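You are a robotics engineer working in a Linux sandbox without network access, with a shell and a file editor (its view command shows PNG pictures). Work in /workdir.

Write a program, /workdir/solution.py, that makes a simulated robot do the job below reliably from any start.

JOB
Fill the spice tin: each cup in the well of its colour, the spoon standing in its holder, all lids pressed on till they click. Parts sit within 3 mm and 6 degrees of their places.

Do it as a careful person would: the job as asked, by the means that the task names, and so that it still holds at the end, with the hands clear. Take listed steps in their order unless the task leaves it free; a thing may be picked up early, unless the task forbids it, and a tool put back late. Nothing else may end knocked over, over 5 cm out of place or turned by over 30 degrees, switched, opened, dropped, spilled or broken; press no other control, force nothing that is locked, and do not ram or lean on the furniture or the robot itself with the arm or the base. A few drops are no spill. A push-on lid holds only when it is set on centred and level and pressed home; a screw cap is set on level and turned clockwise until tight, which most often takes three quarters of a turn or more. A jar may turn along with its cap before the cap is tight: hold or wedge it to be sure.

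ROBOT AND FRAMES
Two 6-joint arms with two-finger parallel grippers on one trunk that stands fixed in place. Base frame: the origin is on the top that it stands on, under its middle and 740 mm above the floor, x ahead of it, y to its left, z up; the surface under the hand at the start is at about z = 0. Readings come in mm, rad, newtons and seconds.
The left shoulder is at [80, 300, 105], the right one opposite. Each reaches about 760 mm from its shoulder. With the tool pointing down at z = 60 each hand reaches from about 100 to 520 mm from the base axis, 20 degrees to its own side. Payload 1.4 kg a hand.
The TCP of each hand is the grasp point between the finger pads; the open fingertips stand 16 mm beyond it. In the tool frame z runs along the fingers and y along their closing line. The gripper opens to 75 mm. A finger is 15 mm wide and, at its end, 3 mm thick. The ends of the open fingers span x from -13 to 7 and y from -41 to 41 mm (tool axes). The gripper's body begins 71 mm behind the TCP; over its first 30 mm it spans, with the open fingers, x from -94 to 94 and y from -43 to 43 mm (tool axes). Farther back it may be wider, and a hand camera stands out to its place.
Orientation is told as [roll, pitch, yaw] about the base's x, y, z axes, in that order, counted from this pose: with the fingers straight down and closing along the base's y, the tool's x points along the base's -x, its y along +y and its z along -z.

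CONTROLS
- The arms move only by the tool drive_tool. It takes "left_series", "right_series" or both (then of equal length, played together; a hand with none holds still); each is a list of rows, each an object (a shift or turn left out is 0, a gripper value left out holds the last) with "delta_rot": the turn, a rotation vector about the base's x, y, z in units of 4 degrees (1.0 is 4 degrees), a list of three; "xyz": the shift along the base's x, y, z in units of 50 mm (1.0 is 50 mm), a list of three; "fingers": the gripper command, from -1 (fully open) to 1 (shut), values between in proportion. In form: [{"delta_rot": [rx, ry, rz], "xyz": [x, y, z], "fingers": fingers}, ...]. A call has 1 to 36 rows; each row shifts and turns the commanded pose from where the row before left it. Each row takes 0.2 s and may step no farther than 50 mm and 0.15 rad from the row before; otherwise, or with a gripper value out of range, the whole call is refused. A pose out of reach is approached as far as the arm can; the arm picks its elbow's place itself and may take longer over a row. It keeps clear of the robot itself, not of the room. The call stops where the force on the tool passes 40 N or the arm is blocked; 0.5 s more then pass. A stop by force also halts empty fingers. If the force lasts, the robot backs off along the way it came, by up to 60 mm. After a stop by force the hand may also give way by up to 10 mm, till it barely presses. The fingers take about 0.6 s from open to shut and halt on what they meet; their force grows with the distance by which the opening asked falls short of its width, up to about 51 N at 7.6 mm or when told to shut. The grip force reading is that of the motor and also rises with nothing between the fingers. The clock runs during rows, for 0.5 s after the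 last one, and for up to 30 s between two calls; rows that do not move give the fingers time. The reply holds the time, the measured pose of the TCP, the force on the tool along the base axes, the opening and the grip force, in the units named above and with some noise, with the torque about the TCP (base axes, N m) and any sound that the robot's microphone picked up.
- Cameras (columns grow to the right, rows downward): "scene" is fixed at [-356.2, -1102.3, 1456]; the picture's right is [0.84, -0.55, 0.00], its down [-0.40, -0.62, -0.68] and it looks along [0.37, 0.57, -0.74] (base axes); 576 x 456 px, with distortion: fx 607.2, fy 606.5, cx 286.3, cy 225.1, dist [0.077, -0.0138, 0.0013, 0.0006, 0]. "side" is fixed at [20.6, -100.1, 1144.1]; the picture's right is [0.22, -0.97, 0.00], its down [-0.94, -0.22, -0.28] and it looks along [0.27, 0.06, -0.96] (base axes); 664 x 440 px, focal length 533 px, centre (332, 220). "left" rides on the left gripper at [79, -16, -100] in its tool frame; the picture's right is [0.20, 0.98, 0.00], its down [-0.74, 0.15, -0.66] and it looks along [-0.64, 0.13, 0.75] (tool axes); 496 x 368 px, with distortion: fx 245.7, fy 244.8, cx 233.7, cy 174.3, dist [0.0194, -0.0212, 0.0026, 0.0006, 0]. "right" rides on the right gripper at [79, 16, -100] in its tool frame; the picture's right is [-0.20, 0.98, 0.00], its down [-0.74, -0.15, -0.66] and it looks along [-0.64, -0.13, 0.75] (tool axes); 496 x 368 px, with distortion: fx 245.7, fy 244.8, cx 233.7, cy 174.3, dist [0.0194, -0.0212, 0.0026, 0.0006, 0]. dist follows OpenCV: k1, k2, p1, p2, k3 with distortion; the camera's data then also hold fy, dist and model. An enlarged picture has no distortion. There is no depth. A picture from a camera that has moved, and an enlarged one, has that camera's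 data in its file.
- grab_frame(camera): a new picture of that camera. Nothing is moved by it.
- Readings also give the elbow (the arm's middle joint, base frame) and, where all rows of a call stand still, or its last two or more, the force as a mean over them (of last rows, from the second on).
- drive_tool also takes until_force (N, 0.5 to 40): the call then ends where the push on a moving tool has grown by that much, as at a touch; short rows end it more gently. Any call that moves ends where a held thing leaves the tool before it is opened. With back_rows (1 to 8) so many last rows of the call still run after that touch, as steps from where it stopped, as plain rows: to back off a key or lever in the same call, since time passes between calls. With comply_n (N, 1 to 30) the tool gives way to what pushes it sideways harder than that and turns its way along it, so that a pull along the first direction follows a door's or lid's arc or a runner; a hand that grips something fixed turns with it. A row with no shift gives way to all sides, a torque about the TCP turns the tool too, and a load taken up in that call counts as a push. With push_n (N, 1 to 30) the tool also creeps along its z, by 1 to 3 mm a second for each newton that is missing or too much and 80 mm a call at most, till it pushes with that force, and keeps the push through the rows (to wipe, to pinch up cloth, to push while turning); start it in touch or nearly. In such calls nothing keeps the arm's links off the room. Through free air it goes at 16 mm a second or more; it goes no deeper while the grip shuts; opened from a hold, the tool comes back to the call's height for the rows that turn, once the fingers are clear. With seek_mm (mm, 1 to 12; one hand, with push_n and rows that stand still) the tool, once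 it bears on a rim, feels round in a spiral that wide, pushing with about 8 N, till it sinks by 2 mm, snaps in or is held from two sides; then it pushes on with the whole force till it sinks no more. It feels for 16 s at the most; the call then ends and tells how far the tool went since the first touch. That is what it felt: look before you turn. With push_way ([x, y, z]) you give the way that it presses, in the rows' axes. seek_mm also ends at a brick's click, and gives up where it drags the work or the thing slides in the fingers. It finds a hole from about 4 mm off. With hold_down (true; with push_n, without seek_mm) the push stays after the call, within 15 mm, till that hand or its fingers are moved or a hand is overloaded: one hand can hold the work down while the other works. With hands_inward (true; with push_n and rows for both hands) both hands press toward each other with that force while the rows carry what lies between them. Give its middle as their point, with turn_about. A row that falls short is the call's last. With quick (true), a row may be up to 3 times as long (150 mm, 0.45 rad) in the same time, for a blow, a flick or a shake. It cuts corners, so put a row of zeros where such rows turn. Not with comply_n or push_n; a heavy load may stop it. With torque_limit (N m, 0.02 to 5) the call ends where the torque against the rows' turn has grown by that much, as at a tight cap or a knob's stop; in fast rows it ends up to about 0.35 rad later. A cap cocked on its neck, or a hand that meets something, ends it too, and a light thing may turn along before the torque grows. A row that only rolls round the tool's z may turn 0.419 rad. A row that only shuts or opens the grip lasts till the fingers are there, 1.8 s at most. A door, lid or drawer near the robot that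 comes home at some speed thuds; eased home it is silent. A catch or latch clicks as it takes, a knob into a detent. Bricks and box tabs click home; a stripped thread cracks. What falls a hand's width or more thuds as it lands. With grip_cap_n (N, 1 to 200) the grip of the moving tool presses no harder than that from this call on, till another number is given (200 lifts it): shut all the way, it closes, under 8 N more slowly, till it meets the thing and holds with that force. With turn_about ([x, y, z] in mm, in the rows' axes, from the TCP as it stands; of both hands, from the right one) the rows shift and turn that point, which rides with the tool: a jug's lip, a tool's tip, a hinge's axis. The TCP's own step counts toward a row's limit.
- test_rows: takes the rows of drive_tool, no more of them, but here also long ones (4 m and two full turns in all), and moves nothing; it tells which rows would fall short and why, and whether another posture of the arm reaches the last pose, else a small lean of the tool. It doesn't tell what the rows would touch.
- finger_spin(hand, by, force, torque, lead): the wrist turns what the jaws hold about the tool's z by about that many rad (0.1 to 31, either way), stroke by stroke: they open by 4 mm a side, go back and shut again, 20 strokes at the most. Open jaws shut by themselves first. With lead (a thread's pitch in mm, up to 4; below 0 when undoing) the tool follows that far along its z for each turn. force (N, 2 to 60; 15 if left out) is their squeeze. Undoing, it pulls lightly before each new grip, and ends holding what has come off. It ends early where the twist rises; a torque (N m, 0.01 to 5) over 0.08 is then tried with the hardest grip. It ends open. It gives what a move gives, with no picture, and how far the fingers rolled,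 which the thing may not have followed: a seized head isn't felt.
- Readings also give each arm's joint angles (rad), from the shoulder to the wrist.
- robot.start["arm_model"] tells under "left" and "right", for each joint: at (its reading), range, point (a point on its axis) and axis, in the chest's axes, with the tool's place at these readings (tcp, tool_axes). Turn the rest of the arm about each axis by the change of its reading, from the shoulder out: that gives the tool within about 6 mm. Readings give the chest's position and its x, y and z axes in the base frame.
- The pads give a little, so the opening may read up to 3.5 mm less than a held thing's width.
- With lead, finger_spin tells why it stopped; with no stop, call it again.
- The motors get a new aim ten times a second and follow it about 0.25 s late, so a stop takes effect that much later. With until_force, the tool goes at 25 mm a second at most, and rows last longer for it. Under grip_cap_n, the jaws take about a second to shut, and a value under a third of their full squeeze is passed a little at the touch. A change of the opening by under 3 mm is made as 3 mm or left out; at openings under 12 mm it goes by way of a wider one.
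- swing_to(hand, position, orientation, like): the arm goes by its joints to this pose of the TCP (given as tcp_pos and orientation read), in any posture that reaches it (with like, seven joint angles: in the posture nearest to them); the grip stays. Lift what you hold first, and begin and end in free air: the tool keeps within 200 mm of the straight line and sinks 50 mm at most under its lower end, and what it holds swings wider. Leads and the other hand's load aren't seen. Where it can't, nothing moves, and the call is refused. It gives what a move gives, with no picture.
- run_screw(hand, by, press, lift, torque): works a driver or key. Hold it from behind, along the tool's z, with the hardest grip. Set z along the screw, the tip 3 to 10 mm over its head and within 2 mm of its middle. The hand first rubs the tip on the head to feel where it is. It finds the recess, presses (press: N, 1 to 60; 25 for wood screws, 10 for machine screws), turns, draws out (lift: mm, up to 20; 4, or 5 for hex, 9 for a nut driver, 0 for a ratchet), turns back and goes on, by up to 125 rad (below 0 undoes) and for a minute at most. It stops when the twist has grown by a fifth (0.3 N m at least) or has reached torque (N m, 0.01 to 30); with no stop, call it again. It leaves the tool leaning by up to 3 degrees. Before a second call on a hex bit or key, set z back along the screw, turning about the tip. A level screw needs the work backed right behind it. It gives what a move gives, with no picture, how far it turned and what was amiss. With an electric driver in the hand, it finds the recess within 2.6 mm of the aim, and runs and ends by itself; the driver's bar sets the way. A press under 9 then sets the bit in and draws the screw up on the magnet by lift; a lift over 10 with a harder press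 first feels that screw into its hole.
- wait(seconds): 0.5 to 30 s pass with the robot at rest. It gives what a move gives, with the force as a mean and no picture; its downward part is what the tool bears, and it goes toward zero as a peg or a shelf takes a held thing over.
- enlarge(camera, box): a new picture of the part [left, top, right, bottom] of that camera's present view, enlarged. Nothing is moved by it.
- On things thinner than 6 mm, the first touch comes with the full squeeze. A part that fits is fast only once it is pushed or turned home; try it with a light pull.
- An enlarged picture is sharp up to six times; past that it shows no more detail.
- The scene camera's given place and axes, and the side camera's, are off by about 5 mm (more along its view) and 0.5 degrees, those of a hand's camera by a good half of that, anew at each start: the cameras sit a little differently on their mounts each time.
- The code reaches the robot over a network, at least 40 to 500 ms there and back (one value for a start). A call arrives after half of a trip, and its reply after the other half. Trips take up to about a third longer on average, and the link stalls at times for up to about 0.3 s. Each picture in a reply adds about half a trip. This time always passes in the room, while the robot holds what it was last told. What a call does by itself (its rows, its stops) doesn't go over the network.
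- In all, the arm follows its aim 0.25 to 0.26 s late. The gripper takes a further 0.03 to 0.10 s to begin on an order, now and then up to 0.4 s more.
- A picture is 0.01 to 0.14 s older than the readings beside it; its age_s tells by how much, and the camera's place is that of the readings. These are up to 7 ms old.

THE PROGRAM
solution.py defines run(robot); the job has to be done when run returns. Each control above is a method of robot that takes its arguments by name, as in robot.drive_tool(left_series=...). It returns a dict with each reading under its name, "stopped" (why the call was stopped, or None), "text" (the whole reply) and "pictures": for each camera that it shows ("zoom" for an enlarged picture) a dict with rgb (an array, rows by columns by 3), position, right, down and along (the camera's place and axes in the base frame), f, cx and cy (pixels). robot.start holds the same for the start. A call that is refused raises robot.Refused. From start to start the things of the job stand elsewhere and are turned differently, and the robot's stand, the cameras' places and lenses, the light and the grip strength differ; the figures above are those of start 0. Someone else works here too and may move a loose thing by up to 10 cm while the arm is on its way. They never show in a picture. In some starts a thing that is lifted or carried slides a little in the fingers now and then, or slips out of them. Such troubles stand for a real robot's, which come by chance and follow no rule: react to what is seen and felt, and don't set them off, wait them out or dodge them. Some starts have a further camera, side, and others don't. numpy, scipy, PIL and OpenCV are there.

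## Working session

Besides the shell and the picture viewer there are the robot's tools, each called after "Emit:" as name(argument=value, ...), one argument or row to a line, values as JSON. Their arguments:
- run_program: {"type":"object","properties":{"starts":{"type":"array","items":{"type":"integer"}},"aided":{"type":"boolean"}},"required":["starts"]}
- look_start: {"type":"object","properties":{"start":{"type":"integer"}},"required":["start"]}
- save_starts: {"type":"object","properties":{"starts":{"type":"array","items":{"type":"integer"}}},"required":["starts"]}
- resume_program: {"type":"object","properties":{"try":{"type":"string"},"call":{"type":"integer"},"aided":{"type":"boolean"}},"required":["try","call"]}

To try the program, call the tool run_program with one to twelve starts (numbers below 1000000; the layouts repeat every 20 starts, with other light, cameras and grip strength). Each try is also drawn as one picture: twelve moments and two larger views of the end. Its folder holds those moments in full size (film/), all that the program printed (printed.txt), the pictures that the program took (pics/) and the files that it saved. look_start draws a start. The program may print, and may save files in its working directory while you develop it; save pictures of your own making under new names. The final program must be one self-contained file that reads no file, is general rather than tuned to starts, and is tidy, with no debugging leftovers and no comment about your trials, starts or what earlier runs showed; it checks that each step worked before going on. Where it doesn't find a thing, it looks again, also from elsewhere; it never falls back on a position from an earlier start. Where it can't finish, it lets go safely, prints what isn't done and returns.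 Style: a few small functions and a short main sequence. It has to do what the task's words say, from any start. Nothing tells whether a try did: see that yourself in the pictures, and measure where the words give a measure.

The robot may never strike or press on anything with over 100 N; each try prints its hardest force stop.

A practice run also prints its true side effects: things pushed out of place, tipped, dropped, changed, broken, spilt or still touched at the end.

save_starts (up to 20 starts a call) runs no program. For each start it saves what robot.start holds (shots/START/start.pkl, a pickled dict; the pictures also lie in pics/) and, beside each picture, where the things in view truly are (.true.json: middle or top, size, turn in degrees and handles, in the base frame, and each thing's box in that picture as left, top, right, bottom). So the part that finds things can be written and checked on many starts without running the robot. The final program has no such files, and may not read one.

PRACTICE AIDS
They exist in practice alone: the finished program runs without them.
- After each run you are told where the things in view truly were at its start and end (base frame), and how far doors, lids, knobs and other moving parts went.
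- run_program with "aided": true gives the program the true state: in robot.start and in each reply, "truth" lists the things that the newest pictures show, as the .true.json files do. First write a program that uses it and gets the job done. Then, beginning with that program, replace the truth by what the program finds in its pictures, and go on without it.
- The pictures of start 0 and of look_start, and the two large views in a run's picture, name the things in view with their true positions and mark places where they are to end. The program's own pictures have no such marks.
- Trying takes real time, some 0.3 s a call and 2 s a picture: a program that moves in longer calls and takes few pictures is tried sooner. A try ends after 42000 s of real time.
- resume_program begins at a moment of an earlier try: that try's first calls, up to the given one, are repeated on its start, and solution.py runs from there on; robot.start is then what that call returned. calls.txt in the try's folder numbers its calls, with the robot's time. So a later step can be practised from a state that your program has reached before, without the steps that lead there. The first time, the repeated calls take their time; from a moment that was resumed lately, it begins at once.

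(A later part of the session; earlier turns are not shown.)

```bash
cd /workdir && cat src/e_spot.py src/f_scene.py | head -c 29000; sed -n '/^def fit(/,$p' src/d_sight.py | head -0
```

```text
# ---------------------------------------------------------------- spotting things

CELL = 1.5          # mm to a pixel of a plan
TINTS = {"turmeric": (0.32, -1.55, -0.25), "masoor": (0.66, -0.57, -0.3), "chilli": (1.14, -0.22, -0.65),
         "urad": (0.06, -0.13, -0.35), "mustard": (0.12, -0.04, -1.5), "cumin": (0.35, -0.39, -1.05),
         "fennel": (-0.13, -0.6, -0.6), "tray": (0, 0, -0.7), "wood": (0.21, -0.32, -0.35)}
TINT_SPREAD = np.array([0.06, 0.12, 0.35])


def tints(rgb):
    """For each pixel the logarithms of red to green, of blue to green, and of the brightness."""
    logs = np.log(rgb + 0.02)
    return np.dstack([logs[..., 0] - logs[..., 1], logs[..., 2] - logs[..., 1], logs.max(2)])


def balance(arm, views):
    """Take the camera's colour cast out, so that the trays and the table come out in their known tints."""
    seen, cast = np.vstack([tints(view.rgb)[view.free > 0][::11] for view in views]), np.zeros(3)
    offsets = np.vstack([seen - TINTS[name] for name in ("tray", "wood")])
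    for reach in (0.25, 0.2, 0.15, 0.1, 0.07):
        cast = np.median(offsets[(np.abs(offsets - cast) < [reach, reach, 0.7]).all(1)], axis=0)
    arm.gain = arm.gain * np.exp([-cast[0], 0, -cast[1]] - cast[2]).astype(np.float32)


def brassiness(tint):
    """About 0.7 for brass, 0.2 for wood and 0 for steel."""
    return (-tint[..., 1] - 0.8 * tint[..., 0]) * (tint[..., 0] > 0.05)


def brass_only(view):
    """The view as a grey picture in which brass alone is bright."""
    view = copy.copy(view)
    view.lab = 150 * np.dstack([np.clip(cv2.medianBlur(brassiness(tints(view.rgb)), 5), 0.3, 0.5)] * 3)
    return view


class Plan:
    """A view redrawn as from straight above, true to scale for what lies at height z."""

    def __init__(self, view, z):
        self.eye, axes = view.pose()
        steps = np.arange(-210, 210, CELL)
        middle = self.eye + 100 * unit(at_height(axes[:, 2], 0))
        self.points = np.dstack(np.meshgrid(middle[0] + steps, middle[1] + steps, z))
        pixels = view.pixels(self.points)
        self.free = (sample(view.free, pixels) > 0.9) & (unit(self.eye - self.points)[..., 2] > 0.46)
        self.lab = sample(view.lab, pixels)
        self.tint = tints(sample(view.rgb, pixels))

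    def roundness(self, radius):
        """For each place, how much of a circle round it lies on edges."""
        smooth = cv2.GaussianBlur(self.lab, None, 0.7)
        across, down = (cv2.Sobel(smooth, -1, *way) / 8 for way in ((1, 0), (0, 1)))
        xx, yy, xy = (across ** 2).sum(2), (down ** 2).sum(2), (across * down).sum(2)
        steps = CELL * np.arange(-int(radius / CELL) - 4, int(radius / CELL) + 5)
        x, y = np.meshgrid(steps, steps)
        ring = np.exp(-0.5 * ((np.hypot(x, y) - radius) / 1.5) ** 2)
        ring, twice, weight = ring / ring.sum(), 2 * np.arctan2(y, x), self.free / (xx + yy + 4)
        edge = spread((xx - yy) * weight, ring * np.cos(twice)) + spread(2 * xy * weight, ring * np.sin(twice))
        return edge / np.maximum(spread(self.free, ring), 0.6)

    def discs(self, radius):
        """Name, place and brightness of the round patches that have a spice's colour, the clearest first."""
        score, found = self.roundness(radius), []
        cells = np.argwhere((score > 0.5) & (score == cv2.dilate(score, disc(40))))
        for cell in sorted(map(tuple, cells), key=lambda cell: -score[cell]):
            tint, around = (self.tint_near(self.points[cell], *reach) for reach in ((0, 19), (30, 38)))
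            unshaded = tint - [0, 0, (around[2] + 0.8) / 2]
            off, name = min((np.linalg.norm((unshaded - TINTS[name]) / TINT_SPREAD), name) for name in TINTS)
            if off < 4 and name in WELLS and np.linalg.norm((tint - around) / TINT_SPREAD) > 0.9:
                found.append((name, self.points[cell], tint[2]))
        return found

    def bare_table(self):
        """Places, 20 mm apart, with nothing but the table's wood all round them."""
        wood = (np.abs(cv2.medianBlur(self.tint, 5) - TINTS["wood"]) < [0.12, 0.2, 1]).all(2) & self.free
        places = self.points[cv2.erode(wood.astype(np.uint8), disc(96), borderValue=0) > 0]
        return {tuple(place) for place in 20 * np.round(places[(np.abs(wrap(places, 20)) < 2).all(1)] / 20)}

    def tint_near(self, place, inner, outer):
        distance = np.linalg.norm(self.points - place, axis=2)
        tints = self.tint[self.free & (distance >= inner) & (distance < outer)]
        return np.median(tints, axis=0) if len(tints) > 120 else np.full(3, np.nan)

    def blobs(self, mask):
        """Middle, width, area, tint and surrounding tint of each patch that is wholly in view."""
        mask = cv2.morphologyEx(mask.astype(np.uint8), cv2.MORPH_OPEN, disc(4))
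        depth, (count, labels) = cv2.distanceTransform(mask, cv2.DIST_L2, 5), cv2.connectedComponents(mask)
        for label in range(1, count):
            patch = labels == label
            if self.free[patch].all():
                middle = self.points[patch].mean(0)
                yield (middle, 2 * CELL * depth[patch].max() - CELL, patch.sum() * CELL ** 2,
                       np.median(self.tint[patch], axis=0), self.tint_near(middle, 16, 26))

    def lowered(self, place, z):
        """Where the line of sight through a place on the plan meets height z."""
        return self.eye + (place - self.eye) * (z - self.eye[2]) / (place[2] - self.eye[2])


def spread(image, kernel):
    return cv2.filter2D(image.astype(np.float32), -1, kernel, borderType=cv2.BORDER_CONSTANT)


def disc(diameter):
    size = 2 * int(diameter / CELL / 2) + 1
    return cv2.getStructuringElement(cv2.MORPH_ELLIPSE, (size, size))


def spot_tin(discs):
    """The tin, from three or more coloured discs that lie as its wells do."""
    best = []
    for (name, place, _), (other, there, _) in itertools.combinations(discs, 2):
        axes = turned(bearing(there - place) - bearing(WELLS[other] - WELLS[name]))
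        agree = [each for each in discs if apart(place + axes @ (WELLS[each[0]] - WELLS[name]), each[1]) < 9]
        best = max(best, agree, key=len)
    if len(best) < 3:
        return None
    wells, places = (np.array([x + 1j * y for x, y, _ in points])
                     for points in ([WELLS[each[0]] for each in best], [each[1] for each in best]))
    yaw = np.angle(np.vdot(wells - wells.mean(), places - places.mean()))
    middle = places.mean() - wells.mean() * np.exp(1j * yaw)
    return Thing("tin", TIN, [middle.real, middle.imag, 0], rot(UP * yaw))


def spot_rim(plan, tin):
    """The tin, by its rim alone, near where it was; it is taken not to have turned."""
    score = plan.roundness(95.5) * (np.linalg.norm(plan.points - tin.place, axis=2) < 140)
    place = plan.points.reshape(-1, 3)[score.argmax()]
    return Thing("tin", TIN, at_height(place, 0), tin.axes) if score.max() > 0.5 else None


def spot_small_things(plan):
    """Lids by their black knobs, and the spoon as a small patch that is yellower than wood."""
    found, light = [], plan.tint[..., 2]
    for place, width, area, tint, around in plan.blobs(cv2.morphologyEx(light, cv2.MORPH_BLACKHAT, disc(42)) > 0.6):
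        if tint[2] < -1.2 and np.abs(tint[:2]).max() < 0.25 and tint[2] + 0.7 < around[2]:
            if 9 < width < 17.5 and area < 560:
                found.append(Thing("lid", LID, at_height(plan.lowered(place, TRAY + 17), TRAY)))
            elif 19 < width < 37 and area < 2000:
                found.insert(0, Thing("big lid", BIG_LID, at_height(plan.lowered(place, TRAY + 43), TRAY)))
    for place, width, area, tint, around in plan.blobs(brassiness(plan.tint) > 0.42):
        if width < 26 and 70 < area < 1100 and tint[1] > -1.25 and around[1] > -0.6:
            found.append(Spoon("spoon", SPOON_IN_STAND, at_height(plan.lowered(place, TRAY + 40), TRAY)))
    return found


# ---------------------------------------------------------------- what is where

FARTHEST = 515.0          # x of the hands' reach; what shows beyond it is drawn on the instruction sheet


class Scene:
    """What the hands' cameras have seen so far."""

    def __init__(self, robot):
        self.robot, self.things, self.tin = robot, [], None
        self.left, self.right = Arm(robot, "left"), Arm(robot, "right")
        self.spots = set()           # places on the table and the left tray where a thing can be stood
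        self.last_seen = {}          # by name: where a thing that has been lost was last seen
        self.last_look = {}          # for each arm: its place, and where it saw which loose things

    def other(self, arm):
        return self.right if arm is self.left else self.left

    def loose(self, name=None):
        return [thing for thing in self.things if thing.parent is None and name in (None, thing.name)]

    def packed(self, name=None):
        return [thing for thing in self.things
                if thing.parent is not None and thing.rides_on(self.tin) and name in (None, thing.name)]

    def known(self, name):
        return [thing for thing in self.loose(name) if thing.proof]

    def forget(self, thing):
        """Note that a thing is lost. A tin and what sits in it stay in the scene till they are seen again."""
        thing.proof, self.last_seen[thing.name] = 0, thing.pose()[0]
        if not (self.packed() if thing is self.tin else thing.seated):
            self.things.remove(thing)

    def frame(self, arm):
        return View(arm, self.robot.grab_frame(camera=arm.side)["pictures"][arm.side])

    def close_up(self, view, points):
        """An enlarged picture of the part of a view that holds the points, in a list; none if they fill the view."""
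        pixels, size = view.pixels(points), np.array(view.size)
        half = size * max((np.ptp(pixels, axis=0) / size).max() / 2, 0.1)
        if half[0] > 0.4 * size[0]:
            return []
        middle = np.clip((pixels.min(0) + pixels.max(0)) / 2, half, size - half)
        box = [int(value) for value in np.r_[middle - half, middle + half]]
        return [View(view.parent, self.robot.enlarge(camera=view.parent.side, box=box)["pictures"]["zoom"])]

    def look(self, arm, closely=None):
        """Take a picture, bring the scene and the arm's pose up to date, and return the things that it shows."""
        arm.foresee()
        self.centre_cups()
        view, before = self.frame(arm), poses(self.things + [arm])
        shown = self.spot(view)
        shown += [thing for thing in self.loose() if thing not in shown and (
            apart(arm.place, thing.place) < thing.shape.radius + 20 or (closely and closely.rides_on(thing)))]
        shown += self.packed() * (self.tin in shown) + [arm.held] * bool(arm.held)
        views = [view] + (self.close_up(view, closely.corners(12)) if closely in shown else [])
        main, freedom = closely if closely in self.loose() else self.tin, self.freedom(arm, shown, closely)
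        if main in shown and main in before:
            support = self.best_fit(views, shown, freedom, main, before[main], 4 if main is closely else 1)
        else:
            support = fit(views, shown, freedom, self.things)
        seen = [thing for thing in shown if support[thing] > (0.47 if thing is main else 0.4)]
        if main in shown and main not in seen:          # that casts doubt on the rest
            seen = [thing for thing in seen if support[thing] > 0.6 or thing is arm.held]
        standing = [thing for thing in seen if thing.parent is None]
        put({body: pose for body, pose in before.items() if body not in seen + [arm] * bool(standing)})
        for thing in self.loose():
            if thing in seen:
                thing.proof += support[thing]
            elif thing not in before or self.is_gone(thing, view, seen):
                self.forget(thing)
        self.tin = next(iter(self.loose("tin")), None)
        self.straighten(arm, standing)
        return seen

    def centre_cups(self):
        """A seated cup has little play in its well: draw it back toward the middle, so that errors do not add up."""
        for cup in self.packed():
            if cup.seated and cup.shape is CUP:
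                cup.place = at_height((cup.place + WELLS[cup.name]) / 2, cup.place[2])

    def best_fit(self, views, shown, freedom, main, was, least):
        """Edges can be taken for each other: fit from at least so many guesses, and more while the match is poor."""
        view, arm = views[0], views[0].parent

        def as_spotted(stretch):
            eye = view.pose()[0]
            arm.place = arm.place + UP * stretch * (eye - main.place)[2]
            for thing in set(shown) & set(self.loose()):
                thing.place = thing.place + at_height(stretch * (thing.place - eye), 0)

        def as_before(tilt):
            put({main: was, arm: (arm.place, rot(tilt) @ arm.axes)})
            shift = seek(brass_only(view) if main.name == "spoon" else view, *open_edges(view, main, self.things), 24)
            main.place, arm.place = main.place + at_height(shift, 0), arm.place - shift[2] * UP

        guesses = [(as_spotted, 0), (as_before, 0 * UP), (as_spotted, -0.07), (as_spotted, 0.07)]
        start, results = poses(freedom), []
        for guess, amount in guesses + [(as_before, 0.05 * heading(way)) for way in range(0, 360, 90)]:
            put(start)
            guess(amount)
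            support = fit(views, shown, freedom, self.things)
            results.append(((support[main] + np.mean(list(support.values()))) / 2, support, poses(freedom)))
            match, support, best = max(results, key=lambda result: result[0])
            if len(results) >= least and match > 0.55:
                break
        put(best)
        return support

    def freedom(self, arm, shown, closely):
        """How unsure the turn and the place of the hand and of each shown thing are."""
        tilt = min(0.2 + 2 * arm.moved(), 4)
        freedom = {arm: ([tilt, tilt, 0], [0, 0, 2 * tilt])}
        for thing in shown:
            if thing is arm.held:
                freedom[thing.parent] = [1, 1.5, 1], [2, 0.7, 2]
            elif thing.parent is None:
                freedom[thing] = [0, 0, 3 * (thing.name in ("tin", "spoon"))], [6, 6, 0]
            elif not thing.seated:
                freedom[thing] = [3, 3, 0], [2, 2, 3]
            elif thing.shape is CUP:
                freedom[thing] = [0, 0, 0], [0.7, 0.7, 0]
            elif thing is closely:
                freedom[thing] = [4, 4, 15], [0, 0, 0]
        return freedom

    def spot(self, view):
        """The loose things that a view seems to show, put where it shows them; new ones join the scene."""
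        low, high = Plan(view, 12), Plan(view, 46)
        cups, filled = high.discs(27.2), [thing.name for thing in self.packed()]
        tin = spot_tin([each for each in low.discs(25.7) if each[0] not in filled]
                       + [each for each in cups if each[0] in filled])
        tin = tin or (self.tin and spot_rim(Plan(view, 50), self.tin))
        spotted = [self.enter(tin, 1000)] if tin else []
        self.tin = next(iter(self.loose("tin")), None)
        cups = [Thing(name, CUP, at_height(place, TRAY), light=light) for name, place, light in cups]
        for cup in cups:
            if self.tin and apart(cup.place, self.tin.world(WELLS[cup.name])) < 7:
                self.enter_in_well(cup.name)
        done = [thing.name for thing in self.packed() if thing.seated and thing.shape is not LID]
        for thing in cups + spot_small_things(low):
            top = thing.world(UP * thing.shape.height)[None]
            known = spotted + [each for each in self.things if each.parent or each is self.tin]
            if thing.name not in done and thing.place[0] < FARTHEST and not any(
                    each.overlaps(thing) or each.hides(top, low.eye, 3)[0] for each in known):
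                spotted.append(self.enter(thing, 1000 if thing.name == "spoon" else 45))
        return spotted

    def enter(self, thing, reach):
        """The known thing that a spotted one is, or else that one. A cup is named by its least shaded view."""
        for known in sorted(self.loose(), key=lambda each: apart(each.place, thing.place)):
            within = reach if known.name == thing.name else 28 * (known.shape is thing.shape)
            if apart(known.place, thing.place) < within:
                known.place, known.axes = at_height(thing.place, known.place[2]), thing.axes
                known.light, known.name = max((known.light, known.name), (thing.light, thing.name))
                return known
        self.things.append(thing)
        return thing

    def enter_in_well(self, name):
        """A cup shows in its own well. If it was lost, or thought to be elsewhere in the tin, it has fallen in."""
        seat = WELLS[name] + UP * 4
        if name in self.last_seen and all(thing.name != name for thing in self.things):
            self.things.append(Thing(name, CUP, seat, parent=self.tin))
        for cup in self.packed(name):
            if apart(cup.place, seat) > 6:
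                cup.place, cup.axes = seat, np.eye(3)

    def is_gone(self, thing, view, seen):
        """Whether a thing that the view does not show ought to have been in it."""
        points, eye = thing.corners(3), view.pose()[0]
        plain = (unit(eye - thing.place)[2] > 0.7 and view.shows(points).all()
                 and not any(each.hides(points, eye, 3).any() for each in self.things if each is not thing))
        return thing is not self.tin and (plain or any(each.overlaps(thing) for each in seen))

    def straighten(self, arm, seen):
        """Correct the hand's yaw by how standing things seem to drift sideways as it travels."""
        was, places = self.last_look.get(arm, (None, {}))
        drifts = [thing.place - places[thing] for thing in seen if thing in places]
        if drifts and np.linalg.norm(np.median(drifts, axis=0)) < 4 + 0.1 * apart(arm.place, was):
            sideways = np.cross(UP, arm.place - was)
            gain = arm.yaw_doubt / (arm.yaw_doubt * sideways @ sideways + 3.0 ** 2)
            turn = rot(UP * gain * (sideways @ np.median(drifts, axis=0)))
            arm.yaw_doubt = arm.yaw_doubt * (1 - gain * sideways @ sideways) + 0.002 ** 2
            for body in [arm] + seen:
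                body.place, body.axes = arm.place + turn @ (body.place - arm.place), turn @ body.axes
        arm.learn(min(sum(thing.shape.radius for thing in seen) / 100, 1))
        self.last_look[arm] = arm.place, {thing: thing.place for thing in seen}
```

```bash
cd /workdir && sed -n '/^def fit(/,$p' src/d_sight.py; cat src/g_handle.py
```

```text
def fit(views, things, freedom, screens=(), blurs=(3, 2.2, 1.6, 1.2, 0.9, 0.7, 0.5, 0.4, 0.4)):
    """Move bodies till the things' edges match the views; tell for each thing how much of it and its load matches.

    `freedom` gives, for each body that may move, how unsure its turn and its place are."""
    sure = np.concatenate([1 / (np.r_[np.radians(turn), shift] + 1e-5) ** 2 for turn, shift in freedom.values()])
    moved, support = np.zeros(len(sure)), {}
    for blur in blurs:
        normal, pull = np.diag(sure), -sure * moved
        support = {thing: np.zeros(2) for thing in things}
        for view, thing in itertools.product(views, things):
            points, ways = open_edges(view, thing, screens)
            if len(points) < 3:
                continue
            errors, weights, across = edge_errors(view, points, ways, blur)
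            for carrier in filter(thing.rides_on, things):
                support[carrier] += weights.sum(), len(points)
            rows = np.hstack([(int(thing.rides_on(body)) - view.rides_on(body)) * leverage(body, points, across)
                              for body in freedom])
            weights = weights / (0.5 + blur) ** 2
            normal += rows.T @ (weights[:, None] * rows)
            pull += rows.T @ (weights * errors)
        step = np.linalg.solve(normal, pull)
        moved += step
        for body, change in zip(freedom, step.reshape(-1, 6)):
            body.axes, body.place = rot(change[:3]) @ body.axes, body.place + change[3:]
    return {thing: matched / max(count, 25) for thing, (matched, count) in support.items()}


def poses(bodies):
    return {body: (body.place, body.axes) for body in bodies}


def put(saved):
    for body, pose in saved.items():
        body.place, body.axes = pose


def leverage(body, points, across):
    """How a turn and a shift of the body, in its parent's axes, move points along `across`."""
    axes = np.eye(3) if body.parent is None else body.parent.pose()[1]
    return np.hstack([np.cross(points - body.pose()[0], across) @ axes, across @ axes])


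def seek(view, points, ways, reach):
    """The shift across the line of sight, up to `reach`, that lays edges best on those of the picture."""
    if len(points) < 10:
        return np.zeros(3)
    sight = unit(points.mean(0) - view.pose()[0])
    aside, steps = unit(np.cross(sight, UP)), np.linspace(-reach, reach, 81)
    shifts = np.array(list(itertools.product(steps, steps))) @ [aside, np.cross(aside, sight)]
    normal = 1.5 * unit(view.pixels(points + 0.1 * ways) - view.pixels(points))[:, ::-1] * [1, -1]
    spots, smooth = view.pixels(points + shifts[:, None]), cv2.GaussianBlur(view.lab, None, 1)
    strength = ((sample(smooth, spots + normal) - sample(smooth, spots - normal)) ** 2).sum(2)
    match = (strength / (strength + 50) * sample(view.free, spots)).sum(1)
    return shifts[np.argmax(match / (4 * reach + np.linalg.norm(shifts, axis=1)))]


def calibrate(arm, views):
    """Find where the camera truly sits, from the outline of the fingers in pictures of different scenes."""
    view = views[-1]
    view.lab = cv2.cvtColor(np.max([each.rgb for each in views], axis=0), cv2.COLOR_RGB2Lab)
    view.free, before = np.ones_like(view.free), view.place
    fit([view], [Fingers(arm)], {view: ([0, 0, 0], [4, 4, 4])}, blurs=(5, 5, 4, 3, 2, 1.5, 1, 0.7, 0.5))
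    arm.mount = arm.mount + view.place - before


# ---------------------------------------------------------------- planning a grasp

LEANS = ((10, 15, 20), (25,), (30,), (35,))      # of the fingers; the first are preferred
ANY_LEAN = sum(LEANS, ()) + (5,)
# How near the robot lets the left TCP come to its base, by the turn of the hand from pointing away from it.
NEAREST = (-45, -30, -15, 0, 15, 30, 45, 70), (128, 165, 182, 182, 150, 102, 116, 136)
# A thing's way from start to goal: the yaw that it asks for, if any, the fingers' lean, the pinch point in the
# tool frame, and the tool's axes at both ends.
Grasp = collections.namedtuple("Grasp", "arm start goal yaw lean pad take leave")


def hand_points(arm, opening):
    """Points on the outside of the fingers, the palm and the camera, in the tool frame."""
    z = np.array([16.5, 12, 8, 4, 0, -5, -11, -20, -30, -40])
    far, thick = -5.7 - 0.8 * (16 - z), np.interp(-z, -FINGER[3:, 2], FINGER[3:, 1])
    finger = np.vstack([np.c_[7.3 + part * (far - 7.3), thick * share, z]
                        for part, share in ((0, 0), (0, 1), (0.5, 1), (1, 0.7))])
    corners = np.array(list(itertools.product((-1, 0, 1), repeat=3)))
    camera = [79, -16 if arm.side == "left" else 16, -100] + 14 * corners
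    return np.vstack(both_fingers(finger, opening) + [camera, [0, 0, -80] + corners * [40, 45, 15]])


def room_to_robot(scene, arm, tcp, axes, lean):
    """How far the TCP stays outside the zones that the robot keeps clear round itself."""
    turn = wrap(yaw_of(axes) - bearing(tcp - arm.chain.base))
    nearest = np.interp(turn if arm is scene.left else -turn, *NEAREST) * (0.9 + lean / 100)
    return min(apart(tcp, arm.chain.base) - nearest, apart(tcp, scene.other(arm).chain.base) - 150)


def best_axes(scene, arm, thing, foot, lean, pad, opening, enough, yaw=None):
    """The reachable way to hold the thing at `foot` that leaves the hand most room, and that room.

    The fingers lean away from the arm's base or across that way; given `yaw`, roughly toward that."""
    if apart(foot, arm.chain.base) > 450 + 5 * lean:
        return None, -np.inf
    pinch, hand, options = foot + UP * thing.grip.height, hand_points(arm, opening) - pad, []
    near = [each for each in scene.things
            if each is not thing and apart(each.pose()[0], foot) < 170 + each.shape.radius]
    pressing = 45 * (foot[2] > 30)          # to press on a lid, the hand is told to go nearer to the base
    for turn in range(-90, 91, 6) if yaw is None else range(-36, 37, 6):
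        axes = tool_axes(turn + (bearing(foot - arm.chain.base) if yaw is None else yaw), lean)
        points = pinch + hand @ axes.T
        room = min([each.gap(points) for each in near]
                   + [points[:, 2].min() + 10, np.linalg.norm(points[:, :2], axis=1).min() - 80, enough,
                      room_to_robot(scene, arm, pinch - axes @ pad, axes, lean) - pressing])
        options.append((room - abs(turn) / 50, room, axes))
    for _, room, axes in sorted(options, key=lambda option: -option[0])[:20]:
        tcp = pinch - axes @ pad
        if all(arm.reaches(tcp + UP * rise, axes) for rise in (thing.grip.carry + 8 - foot[2], 0)):
            return axes, room
    return None, -np.inf


def plan_grasp(scene, arm, thing, start, goal, leans, yaw=None):
    """How the arm can take the thing at `start` and set it down at `goal`; None if it cannot."""
    pads, plans = thing.grip.pads, []
    for lean, (x, z) in itertools.product(leans, pads):
        pad = np.array([x, 0, z])
        leave, room = best_axes(scene, arm, thing, goal, lean, pad, thing.grip.width + 5, 6)
        take, space = best_axes(scene, arm, thing, start, lean, pad, open_for(thing), 12, yaw)
        score = min(room, space / 2) - abs(lean - leans[0]) / 6 - pads.index((x, z)) / 3
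        if room > 0.5 and space > (0.5 if thing.parent else 3):
            plans.append((score, Grasp(arm, start, goal, yaw, lean, pad, take, leave)))
            if score > 4:
                break
    return max(plans, key=lambda plan: plan[0], default=(0, None))[1]


def open_for(thing):
    """How wide the fingers open round it. Between the cups in the tin there is little room."""
    return min(thing.grip.width + (6 if thing.shape is CUP and isinstance(thing.parent, Thing) else 26), FULL_OPEN)


def room_at(scene, thing, place):
    """How far the thing would be from all others, if it stood there."""
    return min(apart(place, each.place) - each.shape.radius - thing.shape.radius
               for each in scene.loose() if each is not thing)


def free_spots(scene, thing):
    return [np.array(spot) for spot in scene.spots if room_at(scene, thing, spot) > 8]


# ---------------------------------------------------------------- handling

def park(scene, arm):
    place = np.array([300.0, 420.0 if arm is scene.left else -450.0, 140.0])
    if np.linalg.norm(arm.place - place) > 30:
        arm.swing(place, tool_axes(0, 10))


def make_way(scene, arm):
    park(scene, scene.other(arm))


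def expect(scene, arm, thing):
    """Look closely, and make sure that the thing is there and is what it seemed to be."""
    name = thing.name
    if thing not in scene.look(arm, thing):
        if thing in scene.things:
            scene.forget(thing)
        raise Trouble(f"the {name} is not to be seen")
    if thing.name != name:
        raise Trouble(f"what seemed to be {name} is {thing.name}")


def holds(arm, thing):
    return -4 < arm.width - thing.grip.width < 3


def pinch_place(thing, grasp):
    """Where the TCP is when it pinches the thing."""
    return thing.pose()[0] + UP * thing.grip.height - grasp.take @ grasp.pad


def headroom(thing):
    """How far over its pinch the hand hovers."""
    return thing.grip.carry - thing.pose()[0][2]


def hover(scene, thing, grasp):
    """Come over the thing, look, and plan the grasp anew, till the plan stays the same."""
    arm, leans = grasp.arm, (grasp.lean, grasp.lean + 5, grasp.lean + 10)
    make_way(scene, arm)
    for _ in range(4):
        arm.swing(pinch_place(thing, grasp) + UP * headroom(thing), grasp.take, opening=open_for(thing))
        expect(scene, arm, thing)
        was, grasp = grasp, plan_grasp(scene, arm, thing, thing.pose()[0], grasp.goal, leans, grasp.yaw)
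        if grasp is None:
            break
        note("hover", thing.name, grasp.start - was.start, grasp.lean, arm.shift)
        if apart(grasp.start, was.start) < 15 and np.linalg.norm(rotvec(grasp.take @ was.take.T)) < 0.25:
            return grasp
    raise Trouble(f"the {thing.name} is not where the {arm.side} hand can take it")


def straddle(scene, thing, grasp):
    """Bring the open fingers down on both sides of the thing."""
    arm = grasp.arm

    def miss():
        return (arm.place - pinch_place(thing, grasp)) @ turned(yaw_of(arm.axes))

    for _ in range(5):
        arm.land(pinch_place(thing, grasp) + UP * 18, grasp.take, headroom(thing) - 28)
        expect(scene, arm, thing)
        note("over", thing.name, miss(), arm.shift[2])
        if apart(thing.pose()[0], grasp.start) > 20:
            raise Trouble(f"the {thing.name} is not where it was")
        if (np.abs(miss()[:2]) < [1.8, 2.5]).all():
            break
    arm.lift(-miss()[2])
    note("down", miss())
    if np.linalg.norm(miss()) > 3.5:
        arm.settle(pinch_place(thing, grasp), grasp.take, headroom(thing) - 10, 1.5)
    if miss()[2] > 4:
        raise Trouble(f"the fingers do not come down round the {thing.name}")


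def pick(scene, thing, grasp):
    arm, grasp = grasp.arm, hover(scene, thing, grasp)
    straddle(scene, thing, grasp)
    arm.grip(0, grip_cap_n=30 if thing.shape is CUP else 200)
    if not holds(arm, thing):
        arm.grip(open_for(thing))
        raise Trouble(f"the fingers missed the {thing.name}")
    hold(thing, grasp)
    scene.look(arm, thing)
    note("gripped", arm.width, thing.parent.place - grasp.pad, np.degrees(rotvec(thing.parent.axes)))
    arm.lift(headroom(thing))
    check_hold(scene, arm)
    note("lifted", thing.parent.place - grasp.pad, np.degrees(rotvec(thing.parent.axes)))


def hold(thing, grasp):
    """From now on the thing rides between the arm's fingers."""
    arm = grasp.arm
    pinch = Body(arm.local(thing.world(UP * thing.grip.height)), parent=arm)
    thing.attach(pinch)
    pinch.place[1] = 0
    pinch.axes = rot(np.cross(thing.axes[:, 2], thing.axes[:, 2] * [1, 0, 1]))
    if isinstance(thing, Spoon):         # the pinch turns its bowl flat to the pads
        thing.shape, thing.axes = SPOON, thing.axes @ turned(wrap(yaw_of(arm.axes) + 90 - yaw_of(thing.pose()[1]), 180))
    arm.held, arm.grasp, arm.clicked = thing, grasp, False


def check_hold(scene, arm, target=None):
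    """Look, and make sure that the held thing is still held, and that its target shows."""
    seen = scene.look(arm, target and arm.held)
    if arm.held not in seen or not holds(arm, arm.held):
        raise Trouble(f"the {arm.held.name} is no longer held properly")
    if target and target not in seen:
        scene.forget(target)
        raise Trouble(f"the {target.name} is not where it was")


def holding_pose(arm, foot, axes):
    """The tool pose, close to `axes`, in which the held thing stands upright on `foot`."""
    place, own = arm.held.pose()
    axes = rot(np.cross(axes @ arm.axes.T @ own[:, 2], UP)) @ axes
    return foot - axes @ arm.local(place), axes


def carry(arm, goal, axes):
    arm.swing(*holding_pose(arm, at_height(goal, arm.held.grip.carry + 3), axes))


def let_go(arm, parent, opening):
    arm.grip(opening)
    arm.held.attach(parent)
    arm.held = None


def rise_clear(scene, arm):
    """Raise the hand above all that stands about."""
    top = max([60] + [thing.pose()[0][2] + thing.shape.height for thing in scene.packed()])
    lacking = top + 19 - arm.world(hand_points(arm, arm.width))[:, 2].min()
    if lacking > 3:
        arm.lift(lacking)


def set_down(scene, arm, foot, axes):
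    """Stand the held thing on a tray or on the table, at about `foot`."""
    thing = arm.held
    carry(arm, foot, axes)
    scene.look(arm)
    places = [foot + [x, y, 0] for x, y in itertools.product(range(-12, 13, 3), repeat=2)]
    foot = max(places, key=lambda place: min(room_at(scene, thing, place), 14) - apart(place, foot) / 10)
    if room_at(scene, thing, foot) < 4:
        raise Trouble(f"there is no room for the {thing.name}")
    arm.land(*holding_pose(arm, foot - 3 * UP, axes), thing.grip.carry - foot[2])
    let_go(arm, None, open_for(thing))
    thing.place, thing.axes = at_height(thing.place, foot[2]), turned(yaw_of(thing.axes))
    rise_clear(scene, arm)
    expect(scene, arm, thing)


def put_away(scene, arm):
    """Stand the held thing where it came from, or on the nearest free spot."""
    thing, grasp = arm.held, arm.grasp
    make_way(scene, arm)
    spots = free_spots(scene, thing) + [grasp.start] * (room_at(scene, thing, grasp.start) > 4)
    for spot in sorted(spots, key=lambda spot: apart(spot, grasp.start)):
        axes, room = best_axes(scene, arm, thing, spot, grasp.lean, grasp.pad, open_for(thing), 12, yaw_of(grasp.take))
        if room > 3:
            return set_down(scene, arm, spot, axes)
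    raise Trouble(f"there is nowhere to stand the {thing.name}")


def carry_over(scene, arm, goal):
    carry(arm, goal, arm.grasp.leave)
    check_hold(scene, arm, scene.tin)
    note("top", arm.held.pose()[0] - goal, np.degrees(arm.held.pose()[1][:2, 2]))


def insert(arm, base, seat, depth, within, look):
    """Lower the held thing on to its seat, a place in the frame of `base` that lies `depth` below its mouth."""
    def miss():
        return arm.held.pose()[0] - base.world(seat)

    aim = arm.held.grip.ahead * heading(yaw_of(arm.grasp.leave))
    for attempt in range(8):
        above = base.world(seat) + aim + UP * (depth + 6)
        arm.settle(*holding_pose(arm, above, arm.grasp.leave), arm.held.grip.carry - above[2], 0.7 * within)
        note("settled", miss())
        look()
        note("mouth", miss(), np.degrees(arm.held.pose()[1][:2, 2]), true(None, arm.held))
        if apart(miss(), aim) < within * (1 + attempt / 6):
            arm.lift(-miss()[2] - 4)
            skid = unit(at_height(miss(), 0))
            look()
            note("sunk", miss(), np.degrees(arm.held.pose()[1][:2, 2]), arm.force, true(None, arm.held))
            if miss()[2] < 0.6 * depth + attempt / 10 and np.hypot(*miss()[:2]) < 3:
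                return
            aim = aim - 0.6 * skid
        if arm.clicked:
            return
    raise Trouble(f"the {arm.held.name} does not go in")
```

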